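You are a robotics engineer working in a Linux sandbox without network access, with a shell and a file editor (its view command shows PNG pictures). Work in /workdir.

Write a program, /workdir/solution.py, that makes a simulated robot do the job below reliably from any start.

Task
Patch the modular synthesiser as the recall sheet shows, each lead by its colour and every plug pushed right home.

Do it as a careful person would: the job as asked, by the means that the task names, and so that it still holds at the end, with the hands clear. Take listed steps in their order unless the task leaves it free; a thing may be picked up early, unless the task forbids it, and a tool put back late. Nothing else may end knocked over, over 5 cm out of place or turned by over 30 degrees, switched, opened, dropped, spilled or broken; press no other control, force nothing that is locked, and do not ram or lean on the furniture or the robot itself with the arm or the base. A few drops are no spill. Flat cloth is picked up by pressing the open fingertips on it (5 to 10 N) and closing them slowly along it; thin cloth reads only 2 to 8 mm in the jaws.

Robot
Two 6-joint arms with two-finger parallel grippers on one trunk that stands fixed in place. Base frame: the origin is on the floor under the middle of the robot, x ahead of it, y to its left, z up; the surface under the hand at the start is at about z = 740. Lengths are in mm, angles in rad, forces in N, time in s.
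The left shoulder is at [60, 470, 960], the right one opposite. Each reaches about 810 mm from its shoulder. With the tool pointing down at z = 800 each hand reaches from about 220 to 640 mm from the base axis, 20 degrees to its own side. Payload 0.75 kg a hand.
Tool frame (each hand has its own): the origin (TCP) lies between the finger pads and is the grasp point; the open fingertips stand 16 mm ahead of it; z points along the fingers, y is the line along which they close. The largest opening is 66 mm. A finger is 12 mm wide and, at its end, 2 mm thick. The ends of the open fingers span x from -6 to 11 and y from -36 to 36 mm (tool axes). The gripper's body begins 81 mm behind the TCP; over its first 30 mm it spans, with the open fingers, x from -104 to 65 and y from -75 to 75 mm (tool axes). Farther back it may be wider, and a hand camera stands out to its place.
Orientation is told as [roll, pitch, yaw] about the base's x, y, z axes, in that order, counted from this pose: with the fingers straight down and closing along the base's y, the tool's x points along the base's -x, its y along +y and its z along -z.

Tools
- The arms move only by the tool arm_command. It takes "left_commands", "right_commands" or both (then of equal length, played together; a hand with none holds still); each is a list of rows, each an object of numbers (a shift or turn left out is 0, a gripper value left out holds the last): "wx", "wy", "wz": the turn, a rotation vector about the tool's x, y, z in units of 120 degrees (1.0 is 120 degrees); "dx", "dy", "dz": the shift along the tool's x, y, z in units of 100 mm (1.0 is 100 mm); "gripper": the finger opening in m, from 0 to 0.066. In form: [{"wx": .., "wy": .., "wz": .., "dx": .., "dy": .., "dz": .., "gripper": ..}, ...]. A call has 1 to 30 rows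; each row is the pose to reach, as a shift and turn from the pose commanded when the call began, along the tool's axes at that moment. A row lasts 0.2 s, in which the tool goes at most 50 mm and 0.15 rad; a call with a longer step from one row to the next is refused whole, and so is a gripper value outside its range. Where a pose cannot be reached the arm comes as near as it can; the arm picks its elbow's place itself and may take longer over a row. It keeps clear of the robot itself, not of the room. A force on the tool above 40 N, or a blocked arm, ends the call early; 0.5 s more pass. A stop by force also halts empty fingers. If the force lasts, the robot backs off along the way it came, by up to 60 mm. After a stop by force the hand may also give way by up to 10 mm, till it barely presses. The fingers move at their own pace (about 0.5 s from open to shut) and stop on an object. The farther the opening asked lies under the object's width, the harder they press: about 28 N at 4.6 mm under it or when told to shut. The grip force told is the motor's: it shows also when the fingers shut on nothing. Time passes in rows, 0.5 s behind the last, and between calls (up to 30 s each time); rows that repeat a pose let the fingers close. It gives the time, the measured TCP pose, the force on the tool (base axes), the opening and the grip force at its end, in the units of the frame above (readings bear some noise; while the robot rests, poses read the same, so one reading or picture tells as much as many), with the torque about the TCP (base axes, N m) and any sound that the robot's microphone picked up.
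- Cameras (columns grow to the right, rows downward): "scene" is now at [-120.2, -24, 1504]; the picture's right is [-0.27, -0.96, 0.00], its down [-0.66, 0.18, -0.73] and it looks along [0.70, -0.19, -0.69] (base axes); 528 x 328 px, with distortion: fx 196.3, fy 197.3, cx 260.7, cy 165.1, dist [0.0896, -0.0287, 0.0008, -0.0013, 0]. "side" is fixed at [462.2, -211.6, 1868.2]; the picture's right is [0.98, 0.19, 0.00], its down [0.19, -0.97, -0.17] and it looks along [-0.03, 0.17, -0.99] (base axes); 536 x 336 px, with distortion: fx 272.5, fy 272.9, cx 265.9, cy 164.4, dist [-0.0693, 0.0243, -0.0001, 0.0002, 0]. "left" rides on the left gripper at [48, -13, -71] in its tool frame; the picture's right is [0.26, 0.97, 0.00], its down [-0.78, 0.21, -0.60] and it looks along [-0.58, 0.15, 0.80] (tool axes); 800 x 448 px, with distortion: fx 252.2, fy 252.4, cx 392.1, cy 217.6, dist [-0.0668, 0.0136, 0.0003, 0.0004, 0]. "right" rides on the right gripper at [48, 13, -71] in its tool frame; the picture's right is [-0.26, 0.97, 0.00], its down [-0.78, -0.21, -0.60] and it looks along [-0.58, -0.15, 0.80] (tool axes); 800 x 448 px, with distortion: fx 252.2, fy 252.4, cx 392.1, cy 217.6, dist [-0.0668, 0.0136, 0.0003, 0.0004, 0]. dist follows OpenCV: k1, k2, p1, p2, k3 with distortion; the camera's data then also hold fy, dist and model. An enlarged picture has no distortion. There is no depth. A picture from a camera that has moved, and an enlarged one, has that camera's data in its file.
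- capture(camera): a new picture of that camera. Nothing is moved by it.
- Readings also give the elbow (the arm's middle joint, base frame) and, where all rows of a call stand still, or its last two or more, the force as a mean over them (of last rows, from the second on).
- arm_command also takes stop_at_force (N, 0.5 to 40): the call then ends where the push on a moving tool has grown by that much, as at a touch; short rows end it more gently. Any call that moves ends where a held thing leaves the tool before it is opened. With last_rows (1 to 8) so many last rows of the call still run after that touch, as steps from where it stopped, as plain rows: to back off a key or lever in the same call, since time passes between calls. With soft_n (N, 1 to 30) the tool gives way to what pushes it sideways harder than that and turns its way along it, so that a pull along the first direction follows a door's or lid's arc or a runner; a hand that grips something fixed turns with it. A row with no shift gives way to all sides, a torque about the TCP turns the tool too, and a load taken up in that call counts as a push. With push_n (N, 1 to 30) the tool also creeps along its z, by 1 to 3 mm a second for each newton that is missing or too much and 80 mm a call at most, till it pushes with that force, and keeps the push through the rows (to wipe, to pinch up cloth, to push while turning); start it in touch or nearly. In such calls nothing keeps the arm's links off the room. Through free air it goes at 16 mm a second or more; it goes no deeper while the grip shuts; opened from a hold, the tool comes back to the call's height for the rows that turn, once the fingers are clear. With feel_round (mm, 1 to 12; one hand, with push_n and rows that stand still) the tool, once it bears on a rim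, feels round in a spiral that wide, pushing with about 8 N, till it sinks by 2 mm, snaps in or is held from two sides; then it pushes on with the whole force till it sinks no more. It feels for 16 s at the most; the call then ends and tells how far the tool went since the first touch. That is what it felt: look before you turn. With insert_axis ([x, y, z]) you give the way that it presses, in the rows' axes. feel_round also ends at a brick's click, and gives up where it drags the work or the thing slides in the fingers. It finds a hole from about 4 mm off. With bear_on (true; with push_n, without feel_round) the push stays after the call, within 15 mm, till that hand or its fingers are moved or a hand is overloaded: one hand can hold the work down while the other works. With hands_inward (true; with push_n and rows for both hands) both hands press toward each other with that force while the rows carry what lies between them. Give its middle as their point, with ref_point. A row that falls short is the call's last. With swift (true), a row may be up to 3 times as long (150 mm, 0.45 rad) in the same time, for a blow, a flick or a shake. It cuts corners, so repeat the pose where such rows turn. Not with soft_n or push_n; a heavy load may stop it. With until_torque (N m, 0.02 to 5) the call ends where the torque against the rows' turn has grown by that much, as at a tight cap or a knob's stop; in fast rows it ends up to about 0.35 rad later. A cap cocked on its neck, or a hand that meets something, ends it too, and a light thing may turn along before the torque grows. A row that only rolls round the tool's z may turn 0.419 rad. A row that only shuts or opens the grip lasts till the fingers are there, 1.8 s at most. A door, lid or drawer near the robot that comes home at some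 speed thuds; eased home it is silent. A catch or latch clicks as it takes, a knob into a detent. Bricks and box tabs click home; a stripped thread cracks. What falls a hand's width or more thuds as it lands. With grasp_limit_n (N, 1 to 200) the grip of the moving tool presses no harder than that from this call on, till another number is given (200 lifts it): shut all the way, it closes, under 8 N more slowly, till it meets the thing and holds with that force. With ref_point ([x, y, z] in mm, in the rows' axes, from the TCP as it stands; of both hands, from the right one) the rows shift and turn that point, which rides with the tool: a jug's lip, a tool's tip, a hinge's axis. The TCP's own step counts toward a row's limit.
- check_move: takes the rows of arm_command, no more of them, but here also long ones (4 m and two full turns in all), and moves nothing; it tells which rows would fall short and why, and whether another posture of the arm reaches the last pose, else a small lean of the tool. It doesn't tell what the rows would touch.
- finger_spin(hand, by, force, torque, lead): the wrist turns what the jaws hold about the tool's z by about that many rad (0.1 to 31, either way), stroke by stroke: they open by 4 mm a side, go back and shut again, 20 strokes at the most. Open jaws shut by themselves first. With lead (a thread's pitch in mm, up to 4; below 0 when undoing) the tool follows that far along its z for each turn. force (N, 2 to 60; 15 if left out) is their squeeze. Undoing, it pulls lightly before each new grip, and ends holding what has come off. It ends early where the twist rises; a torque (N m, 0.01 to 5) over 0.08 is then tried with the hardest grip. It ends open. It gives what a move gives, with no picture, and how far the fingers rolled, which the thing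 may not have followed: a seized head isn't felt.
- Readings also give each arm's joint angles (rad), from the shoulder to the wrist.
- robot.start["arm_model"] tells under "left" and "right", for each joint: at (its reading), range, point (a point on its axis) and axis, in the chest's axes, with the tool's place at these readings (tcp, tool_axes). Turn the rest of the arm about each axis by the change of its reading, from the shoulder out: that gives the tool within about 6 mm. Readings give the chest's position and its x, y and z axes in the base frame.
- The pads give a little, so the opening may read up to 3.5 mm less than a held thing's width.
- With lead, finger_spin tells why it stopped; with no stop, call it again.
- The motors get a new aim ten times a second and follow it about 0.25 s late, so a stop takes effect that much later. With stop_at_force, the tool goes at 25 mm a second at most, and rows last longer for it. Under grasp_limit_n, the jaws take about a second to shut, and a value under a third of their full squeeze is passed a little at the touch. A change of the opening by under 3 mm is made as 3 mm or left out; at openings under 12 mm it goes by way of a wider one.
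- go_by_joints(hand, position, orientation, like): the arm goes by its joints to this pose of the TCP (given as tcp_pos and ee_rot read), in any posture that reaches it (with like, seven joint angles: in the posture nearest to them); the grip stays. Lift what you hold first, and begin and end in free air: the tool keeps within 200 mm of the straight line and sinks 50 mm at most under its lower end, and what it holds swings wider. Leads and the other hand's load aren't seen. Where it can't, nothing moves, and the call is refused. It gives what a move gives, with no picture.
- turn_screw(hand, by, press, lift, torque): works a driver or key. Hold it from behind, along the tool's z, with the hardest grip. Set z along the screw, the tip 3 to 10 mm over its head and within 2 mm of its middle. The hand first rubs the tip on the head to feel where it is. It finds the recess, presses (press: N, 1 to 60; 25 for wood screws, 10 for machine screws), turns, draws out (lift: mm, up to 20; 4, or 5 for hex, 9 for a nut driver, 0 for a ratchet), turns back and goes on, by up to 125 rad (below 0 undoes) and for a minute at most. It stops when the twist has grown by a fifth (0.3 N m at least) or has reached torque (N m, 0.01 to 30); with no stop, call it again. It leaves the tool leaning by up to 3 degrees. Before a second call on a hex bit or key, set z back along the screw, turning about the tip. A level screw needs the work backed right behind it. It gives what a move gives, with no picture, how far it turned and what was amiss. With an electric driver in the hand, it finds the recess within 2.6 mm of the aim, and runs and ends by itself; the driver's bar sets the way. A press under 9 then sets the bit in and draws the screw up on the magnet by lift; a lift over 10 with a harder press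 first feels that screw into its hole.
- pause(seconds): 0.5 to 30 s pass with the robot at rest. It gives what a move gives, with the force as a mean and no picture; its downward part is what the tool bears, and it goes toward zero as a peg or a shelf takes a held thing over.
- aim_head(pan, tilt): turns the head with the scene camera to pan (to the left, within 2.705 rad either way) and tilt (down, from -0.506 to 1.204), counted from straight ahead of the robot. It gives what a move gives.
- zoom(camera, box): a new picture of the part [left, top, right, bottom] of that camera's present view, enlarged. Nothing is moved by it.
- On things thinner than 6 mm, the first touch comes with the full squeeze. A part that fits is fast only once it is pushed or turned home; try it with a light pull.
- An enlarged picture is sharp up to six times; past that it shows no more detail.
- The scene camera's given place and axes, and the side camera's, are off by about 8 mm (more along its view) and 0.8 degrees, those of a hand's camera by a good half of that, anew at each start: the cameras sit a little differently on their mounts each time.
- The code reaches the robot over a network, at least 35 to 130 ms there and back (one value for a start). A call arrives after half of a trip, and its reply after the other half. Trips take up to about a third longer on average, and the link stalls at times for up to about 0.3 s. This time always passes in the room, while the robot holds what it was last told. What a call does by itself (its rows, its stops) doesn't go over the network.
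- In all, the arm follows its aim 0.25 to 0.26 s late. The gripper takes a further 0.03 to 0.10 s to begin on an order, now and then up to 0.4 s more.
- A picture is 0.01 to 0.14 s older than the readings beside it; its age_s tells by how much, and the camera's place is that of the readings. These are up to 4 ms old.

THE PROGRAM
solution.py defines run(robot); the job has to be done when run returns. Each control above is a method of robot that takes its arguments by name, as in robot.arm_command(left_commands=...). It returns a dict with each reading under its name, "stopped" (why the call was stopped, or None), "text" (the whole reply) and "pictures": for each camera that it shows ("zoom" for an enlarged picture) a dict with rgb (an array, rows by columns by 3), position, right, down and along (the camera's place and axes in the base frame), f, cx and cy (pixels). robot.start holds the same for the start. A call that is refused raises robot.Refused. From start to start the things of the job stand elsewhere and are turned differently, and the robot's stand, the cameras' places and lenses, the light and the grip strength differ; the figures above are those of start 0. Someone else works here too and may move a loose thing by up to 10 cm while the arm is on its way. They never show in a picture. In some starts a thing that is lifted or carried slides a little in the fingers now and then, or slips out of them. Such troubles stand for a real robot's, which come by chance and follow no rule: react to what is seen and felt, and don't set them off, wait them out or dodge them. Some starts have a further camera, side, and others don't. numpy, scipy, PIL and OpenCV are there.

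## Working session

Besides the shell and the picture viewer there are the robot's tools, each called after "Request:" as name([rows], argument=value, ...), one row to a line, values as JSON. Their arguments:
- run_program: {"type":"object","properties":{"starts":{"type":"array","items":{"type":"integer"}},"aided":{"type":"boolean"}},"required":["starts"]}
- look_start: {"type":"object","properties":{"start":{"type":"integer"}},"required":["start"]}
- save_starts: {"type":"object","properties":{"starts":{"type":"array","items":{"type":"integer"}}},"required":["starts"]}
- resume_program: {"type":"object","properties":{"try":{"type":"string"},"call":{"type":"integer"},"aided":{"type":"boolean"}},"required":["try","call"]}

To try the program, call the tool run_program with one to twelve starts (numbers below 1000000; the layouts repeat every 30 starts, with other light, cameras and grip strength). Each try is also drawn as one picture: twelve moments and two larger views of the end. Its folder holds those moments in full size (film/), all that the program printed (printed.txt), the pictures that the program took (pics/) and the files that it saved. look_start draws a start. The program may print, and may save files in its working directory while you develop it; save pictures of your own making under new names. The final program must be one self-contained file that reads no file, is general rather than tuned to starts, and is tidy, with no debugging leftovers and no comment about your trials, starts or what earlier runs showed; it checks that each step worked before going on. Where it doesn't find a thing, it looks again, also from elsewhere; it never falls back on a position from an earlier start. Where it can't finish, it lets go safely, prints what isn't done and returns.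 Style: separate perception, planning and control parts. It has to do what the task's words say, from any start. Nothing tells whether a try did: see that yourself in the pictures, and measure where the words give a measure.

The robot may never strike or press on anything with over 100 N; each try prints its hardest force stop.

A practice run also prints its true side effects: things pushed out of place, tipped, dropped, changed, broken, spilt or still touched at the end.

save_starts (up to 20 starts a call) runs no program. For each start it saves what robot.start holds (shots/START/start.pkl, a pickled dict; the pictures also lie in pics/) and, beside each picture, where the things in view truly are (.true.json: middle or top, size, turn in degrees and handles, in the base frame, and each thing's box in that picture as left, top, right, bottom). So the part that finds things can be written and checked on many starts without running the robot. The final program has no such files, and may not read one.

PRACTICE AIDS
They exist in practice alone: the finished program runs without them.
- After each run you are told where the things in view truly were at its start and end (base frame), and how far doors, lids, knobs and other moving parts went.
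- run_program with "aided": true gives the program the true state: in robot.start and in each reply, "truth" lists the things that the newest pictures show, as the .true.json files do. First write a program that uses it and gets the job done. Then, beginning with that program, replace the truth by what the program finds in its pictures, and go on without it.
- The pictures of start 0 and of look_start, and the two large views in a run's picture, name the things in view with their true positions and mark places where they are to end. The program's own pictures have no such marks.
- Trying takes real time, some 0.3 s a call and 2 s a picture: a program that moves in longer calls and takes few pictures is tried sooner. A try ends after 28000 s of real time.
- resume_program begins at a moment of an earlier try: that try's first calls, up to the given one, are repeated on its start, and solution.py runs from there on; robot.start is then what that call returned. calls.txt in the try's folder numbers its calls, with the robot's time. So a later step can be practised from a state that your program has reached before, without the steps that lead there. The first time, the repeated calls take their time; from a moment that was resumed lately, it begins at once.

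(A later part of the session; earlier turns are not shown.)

```bash
cd /workdir && sed -n 236,266p src/o_hands.py; cat src/p_job.py
```

```text
        taker, seated, options = self.other(giver), self.seated_end(), []
        onward = self.onward_posture(taker, grips[0], self.room.jacks_of(self.lead))
        self.rest(taker)
        for _ in range(260):
            axis = unit(self.rng.normal(size=3) + [-0.8, 0.0, 0.0])
            if seated is None:
                place = self.rng.uniform([300.0, -110.0, 1270.0], [460.0, 110.0, 1420.0])
                cost = (1420.0 - place[2]) / 100 + 2.0 * max(axis[2] + 0.2, 0.0)
            else:
                place = seated.tip + self.rng.uniform([-150.0, -200.0, 210.0], [90.0, 200.0, 330.0])
                cost = squeeze(slack(Plug(place - 45.0 * axis, axis), seated), 15.0, 60.0)
            plug, grip = Plug(place - 45.0 * axis, axis), grips[self.rng.integers(len(grips))]
            if cost < np.inf:
                gives = [(strain(giver.model, joints) + 0.15 * distance(joints, giver.joints), joints, tool)
                         for joints, tool in carries(giver.model, giver.held, plug, 20)]
                takes = [(strain(taker.model, joints) + (0.0 if seated else wrong_side(taker.model, tool, grip)), joints, tool)
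                         for joints, tool in carries(taker.model, grip, plug, 20)]
                options += [(cost + give[0] + take[0] + max(give[2][:3, 2] @ take[2][:3, 2], 0.0), give[1], take[2], grip)
                            for give in gives for take in takes if abs(give[2][:3, 1] @ take[2][:3, 1]) < 0.9
                            or give[2][:3, 2] @ take[2][:3, 2] < 0]

        def crush(give, tool, grip):
            way, body = self.way_in(taker, tool, OPENING), giver.balls(give)
            away = giver.model.posture(backed(giver.model.true_pose(give), 60.0), 0.1)
            if way < 10.0 or away is None or np.abs(away - give).max() > 0.6:
                return np.inf
            bare = arm_balls(giver.model, give, giver.gap)
            bodies = [arm_balls(taker.model, taker.model.posture(backed(tool, length)), OPENING) for length in (0, 50, STAND_OFF)]
            cable = (cable_balls(giver.plug(give), seated) if seated else dangling_balls(giver.plug(give)))[2:]
            take, others = taker.model.posture(tool), [seated] * 14
            return (winding(giver.model, giver.held, giver.joints, give, others)
# --------------------------------------------------------------------------------------------------
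# The job: lead by lead
# --------------------------------------------------------------------------------------------------

PIN_GRIPS = [gripped(PIN_SPOT, slant, 7.0) for slant in (-70, -90, -110)]
MOST_STEPS = 30  # with one lead; it takes about five if all goes well
DOUBTFUL, PROUD = 4.5, 5.3  # heights above its jack at which a plug's barrel is looked at again, and pushed again
MOST_ROUNDS = 5  # of patching and inspecting


class Patcher(Handler):
    """The whole job: read the sheet, patch lead by lead, and inspect the result."""

    def __init__(self, robot):
        super().__init__(robot)
        self.planner = self.picker = None
        self.stock, self.steps = {}, collections.Counter()
        self.lifted, self.snagged = set(), set()  # leads that have been picked up, and those that were held back then
        self.proud = set()  # jacks whose plugs were seen to stand too high

    def replan(self):
        self.planner = Planner([hand.model for hand in self.hands], self.room, self.patch, self.tried_entries)

    def prepare(self):
        self.calibrate_arms()
        self.calibrate_head()
        self.patch = self.read_patch()
        self.replan()

    def open_leads(self):
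        return [colour for colour in self.patch if self.steps[colour] < MOST_STEPS
                and (len(self.room.jacks_of(colour)) < 2 or self.to_redo(colour))]

    def to_redo(self, colour):
        """The jacks in which a lead's plug sits without having snapped home."""
        return [jack for jack in self.room.jacks_of(colour) if jack in self.loose and self.tries(jack) < MOST_ENTRIES]

    def take_stock(self, side, thorough):
        self.rest(self.other(self.rig.hands[side]))
        self.stock[side] = self.survey(side, self.open_leads(), thorough)
        note("lying", side, {colour: [plug.at(45.0).round().astype(int).tolist() for plug in plugs] for colour, plugs in self.stock[side].plugs.items()},
             {colour: round(float(self.stock[side].hindrance(colour)), 1) for colour in self.stock[side].plugs})

    def pinched(self, stock, colour):
        """Whether a lead is likely to be caught under the synthesiser; less speaks for that once it has resisted."""
        return any(self.room.runs_under_case(plug, 30.0 if colour in self.snagged else -6.0) for plug in stock.plugs[colour])

    def choose_lead(self):
        """Settles which lead comes next, and which hand picks it up; tells whether there is one."""
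        if begun := [colour for colour in self.open_leads() if self.room.jacks_of(colour)]:
            self.lead = begun[0]
            return True
        pickers = {}
        for thorough in (False, True):
            if len(pickers) < len(self.open_leads()):
                for side in SIDES:
                    if thorough or side not in self.stock:
                        self.take_stock(side, thorough)
                pickers = {colour: SIDES[number] for number in self.rng.permutation(2)
                           for colour in self.stock[SIDES[number]].plugs if colour in self.open_leads()}
        if pickers:
            delays = {colour: 0.3 * self.steps[colour] - 4.0 * (colour in self.lifted) + self.stock[side].hindrance(colour)
                      - 0.7 * self.pinched(self.stock[side], colour) for colour, side in pickers.items()}
            self.lead = self.planner.next_lead(self.room.seated, pickers, delays)
            self.picker = self.rig.hands[pickers[self.lead]]
        return bool(pickers)

    def plan(self, settled):
        """The cost and the steps (hand, jack) that finish the lead, with these hands among its pushers."""
        cost, steps = self.planner.lead_plan(self.lead, set(self.room.seated), self.picker.side, [hand.side for hand in settled])
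        return cost, [(self.rig.hands[side], jack) for side, jack in steps]

    def hand_for(self, jack):
        """The hand that gets best at the plug in a jack."""
        return min(self.hands, key=lambda hand: self.planner.entry_cost(hand.side, jack, set(self.room.seated) - {jack}))

    def pick_lead(self):
        """Picks the lead up by a pin if the other hand is to push that plug, else by a barrel."""
        stock = self.stock.pop(self.picker.side)
        plugs = stock.plugs[self.lead]
        costs = {PIN_SPOT: self.plan([self.other(self.picker)])[0], BARREL_SPOT: self.plan([self.picker])[0] + 0.3}
        spots = [(cost - min(costs.values()), plug, spot) for plug in plugs for spot, cost in costs.items()]
        if pinched := self.pinched(stock, self.lead):
            spots = [(abs(apply(inverse(self.room.panel), plug.at(PLUG_LENGTH))[1]) / 10, plug, BARREL_SPOT) for plug in plugs]
        self.rest(self.other(self.picker))
        variety = min(self.steps[self.lead] - 1.0, 6.0)
        self.pick(self.picker, [(cost + 3.0 * stock.clutter(self.lead, plug, spot) + variety * self.rng.random(), plug, spot)
                                for cost, plug, spot in spots])
        self.lifted.add(self.lead)
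        over_desk = self.picker.line_to(shifted(self.picker.pose, 20.0 * UP))[-1]
        try:
            self.raise_plug(self.picker, 20.0 if pinched else 110.0)
            if pinched:
                self.drag_free(self.picker)
            self.lift(self.picker)
        except Stopped:
            self.snagged.add(self.lead)
            self.check_grip(self.picker)
            self.travel({self.picker: over_desk}, 120.0)
            self.let_go(self.picker)
            raise
        self.check_panel()

    def advance(self):
        """The next step with the lead, from how it is held and seated now."""
        holders, seated = self.holders(), self.room.jacks_of(self.lead)
        steps = self.plan([self.other(hand) if by_pin(hand.held) else hand for hand in holders])[1]
        pushers = {hand for hand, _ in steps}
        ready = [(hand, jack) for hand, jack in steps if hand in holders and fit_to_push(hand.held)
                 and any(entries(hand.model, self.room, jack, hand.held))]
        note("plan", self.lead, [(hand.side, jack) for hand, jack in steps])
        if not holders and not seated:
            self.pick_lead()
        elif not holders:
            jack = (self.to_redo(self.lead) + seated)[0]
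            self.unplug(self.hand_for(jack), jack)
        elif ready and (seated or len(holders) == 2):
            self.insert(*ready[0])
        elif len(holders) == 2:
            self.let_go(min(holders, key=lambda hand: by_pin(hand.held)))
        else:
            holder, taker = holders[0], self.other(holders[0])
            if not seated and taker in pushers and (fit_to_push if holder in pushers else by_pin)(holder.held):
                self.rest(taker)
                self.hang(holder)
                self.check_grip(holder)
                self.take(taker, next(jack for hand, jack in steps if hand is taker))
            else:
                self.hand_over(holder, [PUSH_GRIP] if by_pin(holder.held) else PIN_GRIPS)

    def release(self, hand):
        """Frees a hand; a lead that nothing else holds is laid down first."""
        if hand.gap > 2.0 and self.holders() == [hand] and not self.seated_end():
            with attempt():
                self.rest(self.other(hand))
                self.lay_down(hand)
        with attempt():
            self.let_go(hand)

    def clear_away(self, hand):
        """Takes an empty hand back to its rest, by way of a straight move back or up if need be."""
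        for move in (lambda: None, lambda: self.let_go(hand, max(hand.gap, 24.0)),
                     lambda: self.glide(hand, shifted(hand.pose, 60.0 * UP))):
            with attempt():
                move()
                self.rest(hand)
                return

    def recover(self):
        """After a setback: sees what the hands still hold, and takes the empty ones out of the way."""
        for hand in self.holders():
            try:
                self.check_grip(hand)
            except Setback as setback:
                print("setback:", setback)
                self.release(hand)
        for hand in self.hands:
            if hand.held is None and distance(hand.joints, self.rest_posture(hand)) > 0.1:
                with attempt():
                    self.let_go(hand, max(hand.gap, 24.0))
                self.clear_away(hand)
        with attempt():
            self.check_panel()
        self.replan()

    def free_hands(self):
        for hand in self.holders():
            self.release(hand)
        with attempt():
            self.rest(*self.hands)
        for hand in self.hands:
            self.clear_away(hand)

    def patch_lead(self):
        """Works on the chosen lead till it is patched, or back on the desk."""
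        setbacks = 0
        while self.lead in self.open_leads():
            self.steps[self.lead] += 1
            try:
                self.advance()
            except Setback as setback:
                print("setback:", setback)
                snapshot(self, "setback")
                setbacks += 1
                for hand in self.hands:
                    self.failed_poses[hand.side, self.lead].append(hand.pose)
                self.recover()
                if not self.seated_end() and (setbacks > 5 or not self.holders()):
                    self.stock.clear()
                    break
        self.free_hands()
        snapshot(self, self.lead)

    def inspect(self):
        """Looks at the plugs from several sides; notes which stand proud, and which jacks are empty after all."""
        heights, empty = {jack: [] for jack in self.room.seated}, collections.Counter()
        for azimuth, hand in itertools.product((20.0, 60.0, -10.0), self.hands):
            doubtful = [jack for jack in heights if np.median(heights[jack] or np.inf) > DOUBTFUL]
            if not doubtful:
                break
            with attempt():
                self.rest(self.other(hand))
                self.go_look(hand, np.array([self.room.jack(jack) + 20.0 * UP for jack in doubtful]),
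                             hand.model.sign * (azimuth + np.array([-8, 0, 8])), (25, 35, 45), range(-45, 46, 15), (230, 280, 330))
                self.check_panel(hand, 4.0)
                for jack in doubtful:
                    mouth = self.room.jack(jack)
                    if in_sight(hand.model, hand.pose, mouth + 20.0 * UP):
                        if plug := self.see_standing(hand, self.room.seated[jack], mouth):
                            heights[jack].append(plug.at(PIN_LENGTH)[2] - mouth[2])
                        else:
                            empty[jack] += self.looks_empty(hand, jack)
        note("inspected", {jack: np.round(found, 1).tolist() for jack, found in heights.items()}, dict(empty))
        self.proud = {jack for jack in heights if np.median(heights[jack] or 0.0) > PROUD}
        for jack in heights:
            if empty[jack] and not heights[jack]:
                self.room.set_seated(jack, None)

    def undone(self):
        """What is still to do, in words."""
        if not self.patch:
            return ["the patch is not known, so no lead is plugged in"]
        return [f"the {colour} plug is not home in {JACK_NAMES[jack]}" for colour, jacks in self.patch.items()
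                for jack in jacks if jack not in self.room.seated or jack in self.proud | self.loose]

    def work(self):
        for _ in range(MOST_ROUNDS):
            with attempt():
                if not self.patch:
                    self.prepare()
                while self.choose_lead():
                    self.patch_lead()
                for jack in self.proud & set(self.room.seated):
                    self.lead = self.room.seated[jack]
                    with attempt():
                        self.reseat(self.hand_for(jack), jack)
                self.inspect()
                if not self.undone():
                    return
            self.stock.clear()
            self.free_hands()


def run(robot):
    patcher = Patcher(robot)
    try:
        patcher.work()
    finally:
        patcher.free_hands()
        print("\n".join(f"not done: {item}" for item in patcher.undone()) or "The synthesiser is patched.")
```

```bash
cd /workdir && cat src/n_job.py src/m_rig.py
```

```text
# --------------------------------------------------------------------------------------------------
# The job: moving about and taking stock
# --------------------------------------------------------------------------------------------------

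@dataclass
class Stock:
    """The leads on one side of the desk: their plugs, their outlines in each picture, and how they cover each other."""
    plugs: dict = field(default_factory=dict)
    marks: list = field(default_factory=list)
    covers: collections.Counter = field(default_factory=collections.Counter)

    def add(self, colour, plug):
        if all(distance(plug.at(45.0), other.at(45.0)) > 12.0 for other in self.plugs.get(colour, ())):
            self.plugs.setdefault(colour, []).append(plug)

    def clutter(self, colour, plug, spot):
        return max(clutter(marks, colour, plug, spot) for marks in self.marks)

    def hindrance(self, colour):
        """The cost of taking a lead now: for others that lie across it, or where it would be gripped."""
        return (sum(3.0 * ramp(self.covers[colour, other] - self.covers[other, colour], 3.0, 10.0) for other in self.plugs)
                + 1.5 * min(self.clutter(colour, plug, PIN_SPOT) for plug in self.plugs[colour]))


class Workplace:
    """The rig in its room: free moves that keep clear of everything, and the first look round."""

    def __init__(self, robot):
        self.rig, self.room, self.rng = Rig(robot), Room(), np.random.default_rng(1)
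        self.hands = list(self.rig.hands.values())
        self.face, self.head_error, self.patch = None, None, {}
        self.lead = None  # the colour of the lead that is being worked on

    def other(self, hand):
        return self.hands[1 - self.hands.index(hand)]

    def holders(self):
        return [hand for hand in self.hands if hand.held is not None]

    def seated_end(self):
        return next(map(self.room.plug_in, self.room.jacks_of(self.lead)), None)

    def cable_gaps(self, postures):
        """How far the cable in hand stays from the arms, from looping round them and from being taut, in these postures."""
        holders, joints = self.holders(), {hand: postures.get(hand, hand.joints) for hand in self.hands}
        if not holders:
            return []
        first, second, *_ = [hand.plug(joints[hand]) for hand in holders] + [self.seated_end()]
        cable = cable_balls(first, second) if second else dangling_balls(first)
        gaps = [max(apart(cable, arm_balls(hand.model, joints[hand], hand.gap)[FINGERS * (hand in holders):]), -5.0) + CABLE_GIVE
                for hand in self.hands]
        gaps += [0.5 * leeway(hand.model.true_pose(joints[hand]), hand.held, other) - 5.0
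                 for hand, other in zip(holders, (second, first))]
        if second:
            gaps.append(slack(first, second))
        if len(holders) == 2:
            gaps.append(30.0 - 0.3 * looseness(first, second))
        return gaps

    def clearance(self, postures):
        """The least gap with some hands in these postures, and the rest where they are."""
        bodies = {hand: hand.balls(postures.get(hand)) for hand in self.hands}
        return min(apart(*bodies.values()), *(self.room.clearance(bodies[hand]) for hand in postures))

    def travel(self, goals, speed=220.0, gap=None, easing=3):
        """Takes the hands through free air to these postures."""
        def split(joints):
            return dict(zip(goals, joints.reshape(-1, 6)))

        for _ in range(3):
            path = find_route(np.concatenate([hand.joints for hand in goals]), np.concatenate(list(goals.values())),
                              lambda joints: [self.clearance(split(joints)), *self.cable_gaps(split(joints))],
                              lambda joints: all(hand.model.margin(part) > 0.08 for hand, part in split(joints).items()),
                              self.rng)
            if path is not None:
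                if self.rig.follow(dict(zip(goals, np.split(path, len(goals), axis=1))), speed, gap, easing):
                    return
                if self.rig.reply["stopped"]:
                    raise Stopped(f"a free move was cut short ({self.rig.reply['stopped']})")
        raise Setback("no clear way was found")

    def rest_posture(self, hand):
        place = np.array([330.0, -hand.model.sign * 430.0, 1060.0])
        return hand.model.posture(pose(tool_axes(bearing(hand.model, place), 0.2, 0.0), place))

    def rest(self, *hands):
        goals = {hand: self.rest_posture(hand) for hand in hands}
        if any(np.abs(joints - hand.joints).max() > 0.05 for hand, joints in goals.items()):
            self.travel(goals)

    def go_look(self, hand, points, azimuths=range(-90, 91, 30), tilts=(0, 15), rolls=range(-90, 91, 15),
                reaches=(330, 380)):
        """Goes where the hand's camera shows most of the points."""
        def merit(joints):
            shown = in_sight(hand.model, hand.model.true_pose(joints), points).mean()
            return 10 * shown + min(self.clearance({hand: joints}), 50.0) / 10 - 0.3 * distance(joints, hand.joints)

        postures = [joints for joints in outlooks(hand.model, points.mean(axis=0), azimuths, tilts, rolls, reaches)
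                    if self.clearance({hand: joints}) > 20.0]
        if not postures:
            raise Setback(f"the {hand.side} hand can't look at {points.mean(axis=0).round()}")
        self.travel({hand: max(postures, key=merit)})

    def find_panel(self):
        """The panel's rough frame, from the first picture that shows enough of its jacks."""
        for x, y in ((400, -20), (330, -120), (470, 80), (470, -120), (330, 80), (560, -20), (400, 220), (400, -260)):
            hand = self.rig.hands["left" if y > 0 else "right"]
            with attempt():
                self.rest(self.other(hand))
                self.go_look(hand, JACKS + [x, y, PANEL_Z])
                view = self.rig.look(hand)
                if (sighting := sight_panel(view)) and len(sighting.jacks) >= 11:
                    frame = view.camera @ inverse(sighting.camera_on_panel)
                    return pose(turn_z(math.atan2(frame[1, 0], frame[0, 0])), [*frame[:2, 3], PANEL_Z])
        raise Setback("the synthesiser was not found")

    def calibrate_arms(self):
        """Looks at the panel from differing postures, to learn how both arms truly stand and where the panel is."""
        self.room.set_panel(self.find_panel())
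        jacks, sightings = apply(self.room.panel, JACKS), {side: [] for side in SIDES}
        for hand in self.hands[::-1]:
            self.rest(self.other(hand))
            azimuths = hand.model.sign * np.arange(5, 96, 15)
            postures = [joints for joints in outlooks(hand.model, jacks.mean(axis=0), azimuths, (0, 15, 30, 45),
                                                      range(-135, 136, 15), (200, 250, 310))
                        if in_sight(hand.model, hand.model.true_pose(joints), jacks).sum() >= 14
                        and self.clearance({hand: joints}) > 50.0]
            for joints in diverse(postures, 6, hand.joints) + postures[::len(postures) // 6 + 1]:
                with attempt():
                    self.travel({hand: joints}, gap=66.0)
                    self.rig.pause(0.5)
                    sightings[hand.side] += filter(None, [sight_panel(self.rig.look(hand))])
                if len(sightings[hand.side]) == 6:
                    break
        arms = {hand.side: hand.model for hand in self.hands}
        for _ in range(2):
            if min(map(len, sightings.values())) < 4:
                raise Setback("the panel was seen too seldom to calibrate the arms")
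            for side, arm in arms.items():
                arm.told_mount = mean_pose([sighting.view.told_mount for sighting in sightings[side]])
            panel, misfits = calibrate(arms, sightings)
            fitting = iter(misfits < 3.0)
            sightings = {side: [sighting for sighting in sightings[side] if next(fitting)] for side in arms}
        note("panel", panel[:3, 3], np.degrees(np.arctan2(panel[1, 0], panel[0, 0])), misfits.max())
        self.room.set_panel(panel)
        self.face = PanelFace(sum(sightings.values(), []))
        for hand in self.hands:
            hand.tint = grey_tint(sightings[hand.side])

    def read_patch(self):
        """Each lead's two jacks, from the recall sheet."""
        corners = np.array([(x, y, 0.0) for x in (-70.0, 70.0) for y in (-230.0, 230.0)])
        for hand, across in itertools.product(self.hands, (0.0, 110.0, -110.0)):
            with attempt():
                self.rest(self.other(hand))
                self.go_look(hand, apply(expected_sheet(self.room.panel), corners + [0.0, across, 0.0]),
                             hand.model.sign * np.array([0, 10, 20]), (45, 55, 65), range(-30, 31, 15), (380, 440))
                for points in (apply(expected_sheet(self.room.panel), corners * 1.25 + [0.0, across, 0.0]), None):
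                    if reading := read_sheet(self.rig.look(hand, points), self.room.panel):
                        self.room.set_sheet(reading[0])
                        return reading[1]
        raise Setback("the recall sheet could not be read")

    def survey(self, side, colours, thorough):
        """What lies on one side of the desk, of the leads of these colours; if thorough, on and round the synthesiser too."""
        hand, stock = self.rig.hands[side], Stock()
        middle, half = np.array([480.0, -hand.model.sign * 300.0]), (290.0, 380.0)
        patches = [(x, middle[1] * 1.1, 250.0) for x in (400.0, 590.0)]
        if thorough:
            x, y = self.room.panel[:2, 3]
            patches += [(x + dx, y - hand.model.sign * dy, 130.0) for dx, dy in ((110, 100), (-90, 100), (-90, 260), (0, 0))]
        for x, y, width in patches:
            points = np.array([(x + dx, y + dy, TABLE_Z) for dx in (-110, 0, 110) for dy in (-width, 0, width)])
            with attempt():
                self.go_look(hand, points, reaches=(380, 430))
                view = self.rig.look(hand, points)
                view.blank(self.room.sheet, *SHEET_HALF_SIZE)
                levels = [([*middle, TABLE_Z], half)] + thorough * [(self.room.panel[:3, 3], (130.0, 200.0))]
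                for colour, level in itertools.product(colours, levels):
                    for plug in lying_plugs(view, colour, *level):
                        if -8.0 < self.room.clearance(plug_balls(plug), ("stand", "plugs")) < 4.0:
                            stock.add(colour, plug)
                view.blank(self.room.panel, 110.0, 180.0)
                marks, covers = lead_marks(view, stock.plugs, middle, half)
                stock.marks.append(marks)
                stock.covers |= covers
        return stock

    def panel_from_head(self):
        view = self.rig.look_from_head(apply(self.room.panel, JACKS), 140.0)
        view.camera = self.head_error @ view.told
        return self.face.find(view, self.room.panel)

    def calibrate_head(self):
        """Learns how far off the scene camera sees the panel, so that it can keep watch on it."""
        self.rest(*self.hands)
        self.head_error = np.eye(4)
        seen = self.panel_from_head()
        self.head_error = None if seen is None else self.room.panel @ inverse(seen)

    def check_panel(self, hand=None, within=9.0):
        """The panel as a hand's camera shows it, or else the scene camera; a shifted one is noted and breaks off the step."""
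        def check(panel, within):
            if panel is not None and distance(apply(panel, JACKS), apply(self.room.panel, JACKS)).mean() > within:
                self.room.set_panel(panel)
                raise Setback("the synthesiser has been shifted")
            return panel

        from_head = None if self.head_error is None else check(self.panel_from_head(), 9.0)
        from_hand = None if hand is None else check(self.face.find(self.rig.look(hand), self.room.panel), within)
        return from_head if from_hand is None else from_hand


# --------------------------------------------------------------------------------------------------
# Control: the hands
# --------------------------------------------------------------------------------------------------

ROW_TIME, ROW_SHIFT, ROW_TURN, ROW_JOINT, MOST_ROWS = 0.2, 44.0, 0.135, 0.2, 30
FRICTION_BAND = np.array([4.5, 12.5, 7.0, 4.0, 3.0, 4.0]) / 1000  # how far a joint trails its aim, either way


class Setback(Exception):
    """A step did not work; the job goes on from what is seen next."""


class Stopped(Setback):
    """Something held an arm back on its way, or took what it held."""


@contextlib.contextmanager
def attempt():
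    """Runs a step that may fail without ending the job."""
    try:
        yield
    except Setback as setback:
        print("setback:", setback)


class Hand:
    """The latest readings of one arm, and the joint angles that its motors aim at."""

    def __init__(self, side, start):
        self.side = side
        self.model = ArmModel(side, start)
        self.take(start)
        self.forget_aim()
        self.held = None
        self.tint = np.ones(3, np.float32)

    def take(self, reply):
        self.joints = np.delete(np.array(reply[f"{self.side}_joint angles"], float), 2)
        self.read = told_pose(reply, self.side)
        self.gap = reply[f"{self.side}_finger_gap"]
        self.force = np.array(reply.get(f"{self.side}_mean force") or reply[f"{self.side}_contact_force"], float)

    @property
    def pose(self):
        return self.read @ inverse(self.model.read_pose(self.joints)) @ self.model.true_pose(self.joints)

    def plug(self, joints=None):
        """Where the held plug is, now or in another posture."""
        return self.held.moved(self.pose if joints is None else self.model.true_pose(joints))

    def sag(self, joints):
        """How far the arm's weight takes its joints from their aim."""
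        elbow, wrist, tool = self.model.chain(joints)
        out = [(point - self.model.shoulder) @ heading(self.model.sign * joints[0]) for point in (elbow, wrist, tool[:3, 3])]
        return np.array([0.0, 2e-5 * (out[1] + out[2]), 1.3e-5 * (out[1] + out[2] - 2 * out[0]), 0.0, 0.003, 0.0])

    def offset(self):
        """How far the joints rest from their aim, friction aside."""
        return self.joints - self.aim - self.trail

    def aims_along(self, path, offset=None):
        """The aims that draw the joints along a path against their weight and friction."""
        aims, trail, last = [], self.trail, self.joints
        for joints in path:
            trail = np.clip(trail - 20.0 * np.sign(joints - last) * np.maximum(np.abs(joints - last) - 0.0006, 0.0),
                            -FRICTION_BAND, FRICTION_BAND)
            aims.append(joints - trail - (self.sag(joints) if offset is None else offset))
            last = joints
        return aims

    def aim_at(self, aim):
        self.trail = np.clip(self.trail - (aim - self.aim), -FRICTION_BAND, FRICTION_BAND)
        self.aim = aim

    def forget_aim(self):
        """Takes it that the joints rest where their weight alone leaves them."""
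        self.aim, self.trail = self.joints - self.sag(self.joints), np.zeros(6)

    def step_to(self, aim):
        return inverse(self.model.read_pose(self.aim)) @ self.model.read_pose(aim)

    def line_to(self, target):
        """The postures along a straight line from here to a true pose."""
        path = self.model.line(self.joints, self.model.true_pose(self.joints) @ inverse(self.pose) @ target)
        if path is None:
            raise Setback(f"the {self.side} hand can't reach {target[:3, 3].round()}")
        return path

    def balls(self, joints=None, gap=None):
        return arm_balls(self.model, self.joints if joints is None else joints, self.gap if gap is None else gap,
                         NO_BALLS if self.held is None else plug_balls(self.held))


class Rig:
    """Motions of the two hands, and their cameras."""

    def __init__(self, robot):
        self.robot = robot
        self.hands = {side: Hand(side, robot.start) for side in SIDES}
        self.head = View(robot.start["pictures"]["scene"])
        self.reply, self.snaps = robot.start, 0
        self.caution = 1  # so many times slower the arms move; it grows each time that they run into something

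    def call(self, name, **arguments):
        try:
            reply = getattr(self.robot, name)(**arguments)
        except self.robot.Refused as refusal:
            raise Setback(f"{name} was refused: {refusal}") from refusal
        self.snaps += "snap" in reply["text"].partition("heard:")[2]
        if "left_tcp_pos" in reply:
            self.reply = reply
            for hand in self.hands.values():
                hand.take(reply)
        return reply

    def pause(self, seconds):
        self.call("pause", seconds=seconds)

    def look(self, hand, points=None, margin=8.0):
        """A picture from the hand's camera, enlarged round some points if they are given."""
        if points is None:
            reply = self.call("capture", camera=hand.side)
        else:
            reply = self.call("zoom", camera=hand.side, box=hand.model.lens.zoom_box(hand.pose @ hand.model.mount, points, margin))
        view = View(next(iter(reply["pictures"].values())))
        view.rgb /= hand.tint
        view.joints, view.told_mount = hand.joints, inverse(hand.read) @ view.told
        view.camera = hand.model.true_camera(view.told, view.joints)
        hand.read = view.told @ inverse(hand.model.told_mount)
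        return view

    def look_from_head(self, points, margin):
        """A picture from the scene camera, enlarged round some points."""
        return View(self.call("zoom", camera="scene", box=self.head.zoom_box(self.head.told, points, margin))["pictures"]["zoom"])

    def command(self, steps, gap=None, **options):
        """Runs each hand's list of steps (poses in its tool frame) as one call; tells whether they ran to their end."""
        rows = {f"{hand.side}_commands": [command_row(step, gap) for step in path] for hand, path in steps.items()}
        reply = self.call("arm_command", **rows, **options)
        return not reply["stopped"] and "out of reach" not in reply["text"]

    def play(self, aims, gap=None):
        """Runs each hand's list of aims as one call."""
        went_on = self.command({hand: [hand.step_to(aim) for aim in path] for hand, path in aims.items()}, gap)
        for hand, path in aims.items():
            for aim in path:
                hand.aim_at(aim)
            if not went_on:
                hand.forget_aim()
        self.caution = min(self.caution + ("passed its limit" in (self.reply["stopped"] or "")), 4)
        return went_on

    def grip(self, hand, gap, rows=2):
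        self.play({hand: [hand.aim] * rows}, gap)

    def bear(self, hand, direction, force, rows=10, twist=0.0):
        """Pushes the held plug along a direction with a force, giving way to the sides; it may be twisted to and fro."""
        axis, middle = hand.pose[:3, :3].T @ direction, hand.held.at(BARREL_SPOT)
        steps = [pose(place=middle) @ pose(turn(angle * axis)) @ pose(place=-middle)
                 for angle in twist * np.sin(2 * np.pi * np.minimum(np.arange(1, rows + 1) / 8, 1.0)).round(6)]
        went_on = self.command({hand: steps}, push_n=force, insert_axis=list(map(float, axis)), soft_n=2)
        hand.forget_aim()
        hand.aim_at(hand.aims_along(hand.line_to(shifted(hand.pose, 2.0 * direction)))[-1])
        return went_on

    def follow(self, paths, speed=200.0, gap=None, easing=3):
        """Moves the hands together along lists of postures; tells whether they got to the end."""
        for hand in paths:
            if np.any(np.abs(hand.joints - hand.sag(hand.joints) - hand.aim) > 3 * FRICTION_BAND):
                hand.aim = hand.joints - hand.sag(hand.joints) - hand.trail
        aims = {hand: np.array([hand.aim] + hand.aims_along(path)) for hand, path in paths.items()}
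        return all(self.play(call, gap) for call in timetable(aims, speed, easing, self.caution))

    def ease(self, hand, targets, speed=60.0, offset=None):
        """Short moves through some poses, reckoned from how far the joints rest from their aim in free air."""
        path = hand.line_to(targets[0]) + [hand.line_to(target)[-1] for target in targets[1:]]
        aims = np.array([hand.aim] + hand.aims_along(path, hand.offset() if offset is None else offset))
        return all(self.play(call) for call in timetable({hand: aims}, speed, 2))


def command_row(step, gap):
    values = np.r_[turn_vector(step[:3, :3]) / deg(120), step[:3, 3] / 100]
    row = dict(zip(("wx", "wy", "wz", "dx", "dy", "dz"), map(float, values)))
    return row if gap is None else dict(row, gripper=gap / 1000)


def timetable(aims, speed, easing, caution=1):
    """Cuts equally long paths of aims into calls of rows; each call speeds up and slows down over so many rows."""
    def rows_needed(hand, path):
        poses = [hand.model.read_pose(joints) for joints in path]
        shifts, turns = np.array([gap_between(a, b) for a, b in zip(poses, poses[1:])]).T
        return np.max([shifts / min(speed * ROW_TIME, ROW_SHIFT), turns / ROW_TURN,
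                       np.abs(np.diff(path, axis=0)).max(axis=1) / ROW_JOINT], axis=0)

    marks = caution * np.r_[0.0, np.cumsum(np.max([rows_needed(*item) for item in aims.items()], axis=0) + 1e-6)]
    calls = math.ceil(marks[-1] / (MOST_ROWS - easing))
    for first, last in itertools.pairwise(np.linspace(0.0, marks[-1], calls + 1)):
        places = np.linspace(first, last, math.ceil(last - first) + 1)[1:]
        places = np.r_[np.full(easing - 1, first), places, np.full(easing, last)]
        yield {hand: list(np.array([np.convolve(np.interp(places, marks, joint), np.ones(easing) / easing, "valid")
                                    for joint in path.T]).T) for hand, path in aims.items()}
```

```bash
cd /workdir && cat src/k_room.py src/l_plan.py
```

```text
# --------------------------------------------------------------------------------------------------
# Planning: what the arms must keep clear of (a body is a set of balls: x, y, z, radius)
# --------------------------------------------------------------------------------------------------

FINGER_BALLS = np.array([(3.0, 1.0, 12.5, 3.0), (4.5, 2.5, 3.0, 4.0), (7.0, 5.0, -9.0, 6.0), (11.0, 8.0, -24.0, 9.0),
                         (16.0, 12.0, -42.0, 12.0), (16.0, 14.0, -62.0, 14.0)])
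BODY_BALLS = np.array([(x, y, -96.0, 16.0) for x in (-12.0, 12.0) for y in (-60.0, -30.0, 0.0, 30.0, 60.0)]
                      + [(-82.0, y, -120.0, 28.0) for y in (-8.0, 8.0)]
                      + [(-45.0, 0.0, -122.0, 20.0), (0.0, 0.0, -130.0, 36.0), (0.0, 0.0, -170.0, 36.0)])
FINGER_END, FINGERS = 8, 24  # so many of a hand's first balls make up the ends of its fingers, and the whole fingers
NO_BALLS = np.zeros((0, 4))
FAR = 5000.0
CASE_LOW, CASE_HIGH = np.array([-70.0, -181.0, -FAR]), np.array([108.0, 181.0, 0.0])  # in the panel frame
CABLE_GIVE = 10.0  # a cable may be brushed so far aside


@functools.lru_cache(maxsize=None)
def hand_balls(sign, gap):
    """The gripper in its tool frame, fingertips first."""
    fingers = [ball * [x, y, 1, 1] + [0, y * gap / 2, 0, 0] for ball in FINGER_BALLS for x in (-1, 1) for y in (-1, 1)]
    return np.vstack([fingers, BODY_BALLS, [(52.0, 13.0 * sign, -88.0, 18.0)]])


def moved_balls(matrix, balls):
    return np.c_[apply(matrix, balls[:, :3]), balls[:, 3]]


def rod(start, end, radius, count):
    return np.c_[np.linspace(start, end, count), np.full(count, radius)]


def plug_balls(plug, first=3.0, last=PLUG_LENGTH):
    along = np.arange(first, last, 7.0)
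    return np.c_[plug.at(along), np.interp(along, *PROFILE.T)]


def cable_balls(first, second):
    """Roughly how the cable arches between two plugs."""
    share = np.linspace(0.0, 1.0, 24)[:, None]
    blends = np.c_[(1 - share) ** 3, 3 * share * (1 - share) ** 2, 3 * share ** 2 * (1 - share), share ** 3]
    for reach in np.arange(40.0, 240.0, 20.0):
        curve = blends @ np.r_[first.at(PLUG_LENGTH + np.array([0, reach])), second.at(PLUG_LENGTH + np.array([reach, 0]))]
        if distance(curve[1:], curve[:-1]).sum() > CABLE_LENGTH - 15.0:
            break
    return np.c_[curve, np.full(len(curve), 3.0)]


def dangling_balls(held):
    """How a lead's cable and other plug hang from a held plug."""
    out, lengths = heading(math.atan2(held.axis[1], held.axis[0])), np.linspace(0.0, CABLE_LENGTH + PLUG_LENGTH, 30)
    slopes = 4 * np.arctan(math.tan(angle_between(held.axis, -UP) / 4) * np.exp(-(lengths[1:] - lengths[1] / 2) / CABLE_BEND))
    curve = held.at(PLUG_LENGTH) + np.cumsum(np.outer(np.sin(slopes), out) - np.outer(np.cos(slopes), UP), axis=0) * lengths[1]
    return np.c_[curve, np.full(len(curve), 3.0)]


def hanging_plug(held):
    return Plug(dangling_balls(held)[-1, :3], UP)


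def arm_balls(model, joints, gap, load=NO_BALLS):
    """An arm from its fingertips to its elbow, with what it holds (given in the tool frame)."""
    elbow, wrist, tool = model.chain(joints + model.offsets)
    hand = moved_balls(tool, np.vstack([hand_balls(model.sign, round(gap)), load]))
    return moved_balls(model.base, np.vstack([hand, rod(wrist, elbow, 38.0, 7)]))


def apart(balls, others):
    """The least gap between two bodies."""
    return (cdist(balls[:, :3], others[:, :3]) - balls[:, 3:] - others[:, 3]).min() if len(others) else np.inf


class Block:
    def __init__(self, low, high, frame=np.eye(4)):
        self.middle, self.half = np.add(low, high) / 2, np.subtract(high, low) / 2
        self.into = inverse(frame)

    def gap(self, balls):
        beyond = np.abs(apply(self.into, balls[:, :3]) - self.middle) - self.half
        return (np.linalg.norm(np.maximum(beyond, 0), axis=1) + np.minimum(beyond.max(axis=1), 0) - balls[:, 3]).min()


class Room:
    """The furniture, and what is known so far of the things on the desk."""

    def __init__(self):
        self.panel = self.sheet = None
        self.seated, self.plugs, self.cables = {}, NO_BALLS, NO_BALLS
        self.blocks = {"stand": Block((-FAR, -FAR, 0), (200, FAR, 835)),
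                       "wall": Block((-FAR, -FAR, 0), (FAR, -690, FAR)),
                       "partition": Block((900, -FAR, 0), (FAR, FAR, FAR)),
                       "synthesiser": Block((0, -400, 0), (FAR, 400, 830)),
                       "sheet": Block((540, -400, 0), (FAR, 400, 1000))}

    def set_panel(self, panel):
        self.panel = panel
        self.blocks["synthesiser"] = Block(CASE_LOW, CASE_HIGH, panel)
        self.blocks["knobs"] = Block((72, -155, -FAR), (98, 155, 22), panel)
        self.set_seated(None, None)

    def set_sheet(self, sheet):
        """The sheet's face, and the prop behind it."""
        height, width = SHEET_HALF_SIZE
        self.sheet = sheet
        self.blocks["sheet"] = Block((-height, -width, -200.0), (height, width, 2.0), sheet)

    def jack(self, number):
        return apply(self.panel, JACKS[number])

    def runs_under_case(self, plug, margin):
        """Whether the cable of a plug on the desk heads in under the synthesiser, or to within a margin of it."""
        spots = apply(inverse(self.panel), plug.at(PLUG_LENGTH + np.arange(0.0, 170.0, 5.0)))
        return np.all((spots > CASE_LOW - margin) & (spots < CASE_HIGH + margin), axis=1).any()

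    def foot_of_case(self, plug):
        """The point at the foot of the synthesiser that a plug's cable heads for."""
        spots = apply(inverse(self.panel), plug.at(PLUG_LENGTH + np.arange(0.0, 300.0, 5.0)))
        nearest = np.clip(spots, CASE_LOW, CASE_HIGH)
        return np.r_[apply(self.panel, nearest[np.argmin(distance(spots[:, :2], nearest[:, :2]))])[:2], TABLE_Z + 5.0]

    def plug_in(self, jack):
        return Plug(self.jack(jack) - PIN_LENGTH * UP, UP)

    def seated_balls(self, jacks):
        """The plugs in these jacks, with the stiff start of their cables."""
        return np.vstack([NO_BALLS] + [plug_balls(self.plug_in(jack), 36.0, 100.0) for jack in jacks])

    def jacks_of(self, colour):
        return [jack for jack in self.seated if self.seated[jack] == colour]

    def set_seated(self, jack, colour):
        """Notes which lead sits in a jack; None for an empty one."""
        self.seated = {number: lead for number, lead in {**self.seated, jack: colour}.items() if lead}
        self.plugs = self.seated_balls(self.seated)
        self.cables = np.vstack([NO_BALLS] + [cable_balls(*map(self.plug_in, self.jacks_of(lead)))
                                              for lead in COLOURS if len(self.jacks_of(lead)) == 2])

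    def clearance(self, balls, skip=()):
        gaps = [block.gap(balls) for name, block in self.blocks.items() if name not in skip]
        if "desk" not in skip:
            gaps.append((balls[:, 2] - balls[:, 3]).min() - TABLE_Z)
        if "plugs" not in skip:
            gaps += [apart(balls, self.plugs), max(apart(balls, self.cables), -5.0) + CABLE_GIVE]
        return min(gaps)


def find_route(start, goal, clearances, valid, rng, wanted=30.0, tries=200):
    """Postures from start to goal (joint vectors of one or both arms) that keep all of some gaps open, or None."""
    def spread(corners):
        legs = [np.linspace(a, b, int(np.abs(b - a).max() / 0.05) + 2)[1:] for a, b in zip(corners, corners[1:])]
        return np.vstack(legs)

    def rate(vias):
        path = spread([start, *vias, goal])
        gaps, gone, left = np.array([clearances(joints) for joints in path]), cdist(path, [start]), cdist(path, [goal])
        due = np.minimum(np.minimum(ends[0] + 150 * gone, ends[1] + 150 * left), wanted)
        lack = np.maximum(due - gaps, 0.0).max(axis=1)
        unsafe = np.any(gaps < np.minimum(ends[0] - 2.0 + 20 * gone, 4.0))
        return distance(path[1:], path[:-1]).sum() + np.sum((lack / 15.0) ** 2) + 5.0 * unsafe, lack.max(), unsafe, path

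    ends = np.array([clearances(start), clearances(goal)])
    if ends[1].min() < 4.0:
        return None
    vias = np.linspace(start, goal, 4)[1:3]
    best = rate(vias)
    for _ in range(tries):
        if best[1] < 0.3 * wanted and not best[2]:
            break
        shifts = rng.normal(size=(1, len(start))) * rng.choice([0.08, 0.2, 0.45]) * (rng.random(len(start)) < 0.5)
        other = vias + shifts * [[[1], [0]], [[0], [1]], [[1], [1]]][rng.integers(3)]
        if all(map(valid, other)) and (rating := rate(other))[0] < best[0]:
            vias, best = other, rating
    return None if best[2] else best[3]


# --------------------------------------------------------------------------------------------------
# Planning: where to look from
# --------------------------------------------------------------------------------------------------

SIGHT = unit([-0.17, 0.0, 1.0])  # the middle of what the fingers leave free of a hand camera's view, in tool axes


def bearing(model, point):
    """The azimuth of a point from the arm's shoulder."""
    return math.atan2(point[1] - model.shoulder[1], point[0] - model.shoulder[0])


def in_sight(model, tool, points):
    """Which points the hand's camera shows, clear of the fingers."""
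    rays = apply(inverse(tool), points) - model.mount[:3, 3]
    pixels = model.lens.project(points, tool @ model.mount)
    return (rays[..., 0] > -0.46 * rays[..., 2]) & np.all((pixels > 12) & (pixels < model.lens.size - 12), axis=-1)


def outlooks(model, target, azimuths, tilts, rolls, reaches):
    """Postures that look at the target, by the tool's azimuth, tilt and roll (degrees) and the camera's distance."""
    for azimuth, tilt, roll, reach in itertools.product(azimuths, tilts, rolls, reaches):
        axes = tool_axes(*deg([azimuth, tilt, roll]))
        joints = model.posture(pose(axes, target - axes @ (SIGHT * reach + model.mount[:3, 3])), 0.15)
        if joints is not None:
            yield joints


def diverse(postures, count, start):
    """Some of the postures that differ much from each other, in an order that is short to travel."""
    postures = np.array(postures)
    weights, chosen, tour = np.array([3.0, 2.0, 2.0, 1.0, 1.5, 0.7]), [], [start]
    for _ in range(min(count, len(postures))):
        known = np.array(chosen or [postures.mean(axis=0)])
        chosen.append(postures[np.argmax(cdist(postures * weights, known * weights).min(axis=1))])
    while chosen:
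        tour.append(chosen.pop(int(np.argmin(np.abs(np.array(chosen) - tour[-1]).max(axis=1)))))
    return tour[1:]


# --------------------------------------------------------------------------------------------------
# Planning: grips, and the way into a jack
# --------------------------------------------------------------------------------------------------

def gripped(along, slant, depth=5.0):
    """A plug in the tool frame: held so far from its tip, and pointing so many degrees off the fingers."""
    axis = -np.array([math.sin(deg(slant)), 0.0, math.cos(deg(slant))])
    return Plug(depth * UP - along * axis, axis)


PIN_SPOT, BARREL_SPOT = 14.0, 51.0
PUSH_GRIP = gripped(BARREL_SPOT, 51.0)  # slanted, so that the hand stays above the panel while the plug is upright
OVER_JACK, NEAR_JACK = 95.0, 16.0  # heights of the pin's tip on its way down


def tools_round(held, plug, step=10):
    """The tool poses, all round a plug's axis, that bring a plug in the tool frame onto it."""
    outer, inner = basis(plug.axis), basis(held.axis).T
    for spin in range(0, 360, step):
        axes = outer @ turn_z(deg(spin)) @ inner
        yield pose(axes, plug.tip - axes @ held.tip)


def realigned(tool, held, plug):
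    """The pose nearest to this one that brings a plug in the tool frame onto another."""
    axes = turn_onto(tool[:3, :3] @ held.axis, plug.axis) @ tool[:3, :3]
    return pose(axes, plug.tip - axes @ held.tip)


def backed(tool, length):
    return shifted(tool, -length * tool[:3, 2])


def raised(home, height):
    """Where a hand holds a plug with its tip so high above the jack in which it would be home."""
    return shifted(home, (PIN_LENGTH + height) * UP)


def withdrawn(home):
    """Where a hand waits clear of the plug that it has seated."""
    return shifted(backed(home, 45.0), 100.0 * UP)


def strain(model, joints):
    """How awkward a posture is: about 0 with room to all sides, 1 or more near a limit."""
    return (3.0 * max(0.45 - model.margin(joints), 0.0)) ** 2 + 0.06 * (joints[3] ** 2 + (joints[3] + joints[5]) ** 2)


def entries(model, room, jack, held=PUSH_GRIP):
    """The tool poses from which this arm can seat a plug in a jack, each with its strain and its body."""
    for tool in tools_round(held, room.plug_in(jack), 4):
        stops = tool, raised(tool, OVER_JACK), raised(tool, NEAR_JACK), withdrawn(tool), backed(tool, 50.0)
        postures = [model.posture(stop) for stop in stops]
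        if all(joints is not None for joints in postures) and np.abs(np.diff(postures, axis=0)).max() < 1.0:
            balls = arm_balls(model, postures[0], 24.0)
            if room.clearance(balls[FINGER_END:], ("plugs",)) > 2.0:
                yield tool, max(strain(model, joints) for joints in postures), balls


def crowding(gap):
    return (np.maximum(14.0 - gap, 0.0) / 7.0) ** 2


def brushing(gap):
    return (np.clip(20.0 - gap, 0.0, 40.0) / 25.0) ** 2


def slack(first, second):
    """How much cable is to spare between two plugs, once it has room to bend."""
    return CABLE_LENGTH - 60.0 - distance(first.at(PLUG_LENGTH + 30.0), second.at(PLUG_LENGTH + 30.0))


def looseness(first, second):
    """How much more cable hangs between two held plugs than is safe from looping round a hand."""
    return max(CABLE_LENGTH - 95.0 - distance(first.at(PLUG_LENGTH), second.at(PLUG_LENGTH)), 0.0)


def leeway(tool, held, other):
    """How far a lead's other plug (None if it dangles) is from passing behind the hand, and so winding the cable round it."""
    way = apply(inverse(tool), (other or hanging_plug(held.moved(tool))).at(PLUG_LENGTH)) - held.at(PLUG_LENGTH)
    ahead = way @ unit(UP - held.axis * held.axis[2]) + 0.35 * max(way @ held.axis, 0.0)
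    return math.hypot(max(ahead, 0.0), way[1])


def winding(model, held, start, goal, others):
    """The cost of a move for its want of leeway, with the lead's other plug going through some places meanwhile."""
    tools = map(model.true_pose, np.linspace(start, goal, len(others)))
    return 6.0 * ramp(min(leeway(tool, held, other) for tool, other in zip(tools, others)), 75.0, 20.0) ** 2


def wrong_side(model, tool, held):
    """The cost of letting a cable dangle on the side of the hand that will face away from the lead's other plug."""
    return 3.0 * ramp(model.sign * tool[2, 1], 0.0, 0.5) * fit_to_push(held)


def carries(model, held, plug, step=15):
    """The postures that bring a plug in the tool frame onto another, each with its tool pose."""
    for tool in tools_round(held, plug, step):
        if (joints := model.posture(tool, 0.12)) is not None:
            yield joints, tool


def cheapest(options, further_cost, limit=400):
    """The best of some (cost, ...) tuples, given a further cost that takes longer to work out."""
    best, least = None, np.inf
    for option in sorted(options, key=lambda option: option[0])[:limit]:
        if option[0] >= least:
            break
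        if (cost := option[0] + further_cost(*option[1:])) < least:
            best, least = option[1:], cost
    note(f"chose at {least:.2f}")
    return best


def squeeze(gap, least, wanted):
    """The cost of a gap: nothing if it is as wide as wanted, and too much under the least."""
    return np.inf if gap < least else 2.0 * (max(wanted - gap, 0.0) / (wanted - least)) ** 2


def grip_slant(held):
    return np.degrees(math.atan2(-held.axis[0], -held.axis[2]))


def by_pin(held):
    return grip_spot(held) < PIN_LENGTH


def pin_hidden(held):
    """Whether a finger stands between the hand's camera and the pin."""
    return not by_pin(held) and -110.0 < grip_slant(held) < 0.0


def grip_is(held, grip):
    """Whether a plug sits in the fingers about as meant."""
    spot = grip_spot(held)
    return abs(grip_slant(held) - grip_slant(grip)) < 9.0 and abs(spot - grip_spot(grip)) < 7.0 and -6.0 < held.at(spot)[2] < 13.0


def fit_to_push(held):
    return grip_is(held, PUSH_GRIP)


def clutter(marks, colour, plug, spot):
    """How much of any cable or other plug lies where the fingers would close on this spot of a plug, from 0 to 1."""
    count = 0
    for lead, points in marks.items():
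        along, across = (points - plug.at(spot)) @ plug.axis, np.abs((points - plug.tip) @ unit(np.cross(UP, plug.axis)))
        count += np.sum((np.abs(along) < 13.0) & (across < 17.0) & (across > (10.5 if lead == colour else 5.0)))
    return ramp(count, 2.0, 14.0)


def next_probe(misses, view_line):
    """Where a hole is likeliest, from its seen place, after the pin has met the rim at some offsets."""
    steps = np.arange(-6.0, 6.1, 0.25)
    grid = np.stack(np.meshgrid(steps, steps, indexing="ij"), axis=-1)
    belief = np.exp(-0.5 * ((grid @ view_line / 1.8) ** 2 + (grid @ [-view_line[1], view_line[0]] / 0.9) ** 2))
    for miss in misses:
        belief *= 0.03 + ramp(distance(grid, miss), 0.8, 2.2)
    return np.r_[grid.reshape(-1, 2)[np.argmax(ndimage.gaussian_filter(belief, 3.0))], 0.0]


# --------------------------------------------------------------------------------------------------
# Planning: the order of the leads, and which arm seats which plug
# --------------------------------------------------------------------------------------------------

class Planner:
    """Weighs every order by how awkward the arms' postures are, and how near they pass what is already seated."""

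    PASSING = (0.0, 0.25, 0.6)  # by the number of plugs seated by the arm that picks the lead up

    def __init__(self, models, room, patch, tried):
        self.patch, self.ways, self.tried = patch, {}, tried
        jacks = list(itertools.chain(*patch.values()))
        plugs = {jack: room.seated_balls([jack]) for jack in jacks}
        cables = {colour: cable_balls(*map(room.plug_in, pair)) for colour, pair in patch.items()}
        for model, jack in itertools.product(models, jacks):
            if ways := list(entries(model, room, jack)):
                costs = {name: cost(np.array([apart(body, balls) for _, _, body in ways]))
                         for things, cost in ((plugs, crowding), (cables, brushing)) for name, balls in things.items()}
                self.ways[model.side, jack] = np.array([way[1] for way in ways]), costs

    def entry_cost(self, side, jack, seated):
        if (side, jack) not in self.ways:
            return 1000.0
        strains, costs = self.ways[side, jack]
        cables = sum(costs[colour] for colour, pair in self.patch.items() if seated.issuperset(pair))
        plugs = np.max([0 * strains] + [costs[other] for other in seated], axis=0)
        return (strains + plugs + cables).min() + 0.5 * len(self.tried[side, jack])

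    def lead_plan(self, colour, seated, picker, pushers=()):
        """The cost and the steps (side, jack) that finish one lead; some of its plugs' pushers may be settled."""
        plans = []
        for jacks in itertools.permutations(set(self.patch[colour]) - seated):
            for sides in itertools.product(SIDES, repeat=len(jacks)):
                if not collections.Counter(pushers) - collections.Counter(sides):
                    cost = sum(self.entry_cost(side, jack, seated | set(jacks[:number]))
                               for number, (side, jack) in enumerate(zip(sides, jacks)))
                    plans.append((cost + self.PASSING[sides.count(picker)], list(zip(sides, jacks))))
        return min(plans)

    def next_lead(self, seated, pickers, delays):
        """The lead to go on with; pickers tells the open leads' sides, delays the cost of taking one of them now."""
        def cost_from(colour, seated, rest):
            return self.lead_plan(colour, seated, pickers[colour])[0] + least(seated.union(self.patch[colour]), rest - {colour})

        @functools.lru_cache(maxsize=None)
        def least(seated, rest):
            return min((cost_from(colour, seated, rest) for colour in rest), default=0.0)

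        return min(pickers, key=lambda colour: cost_from(colour, frozenset(seated), frozenset(pickers)) + delays[colour])
```

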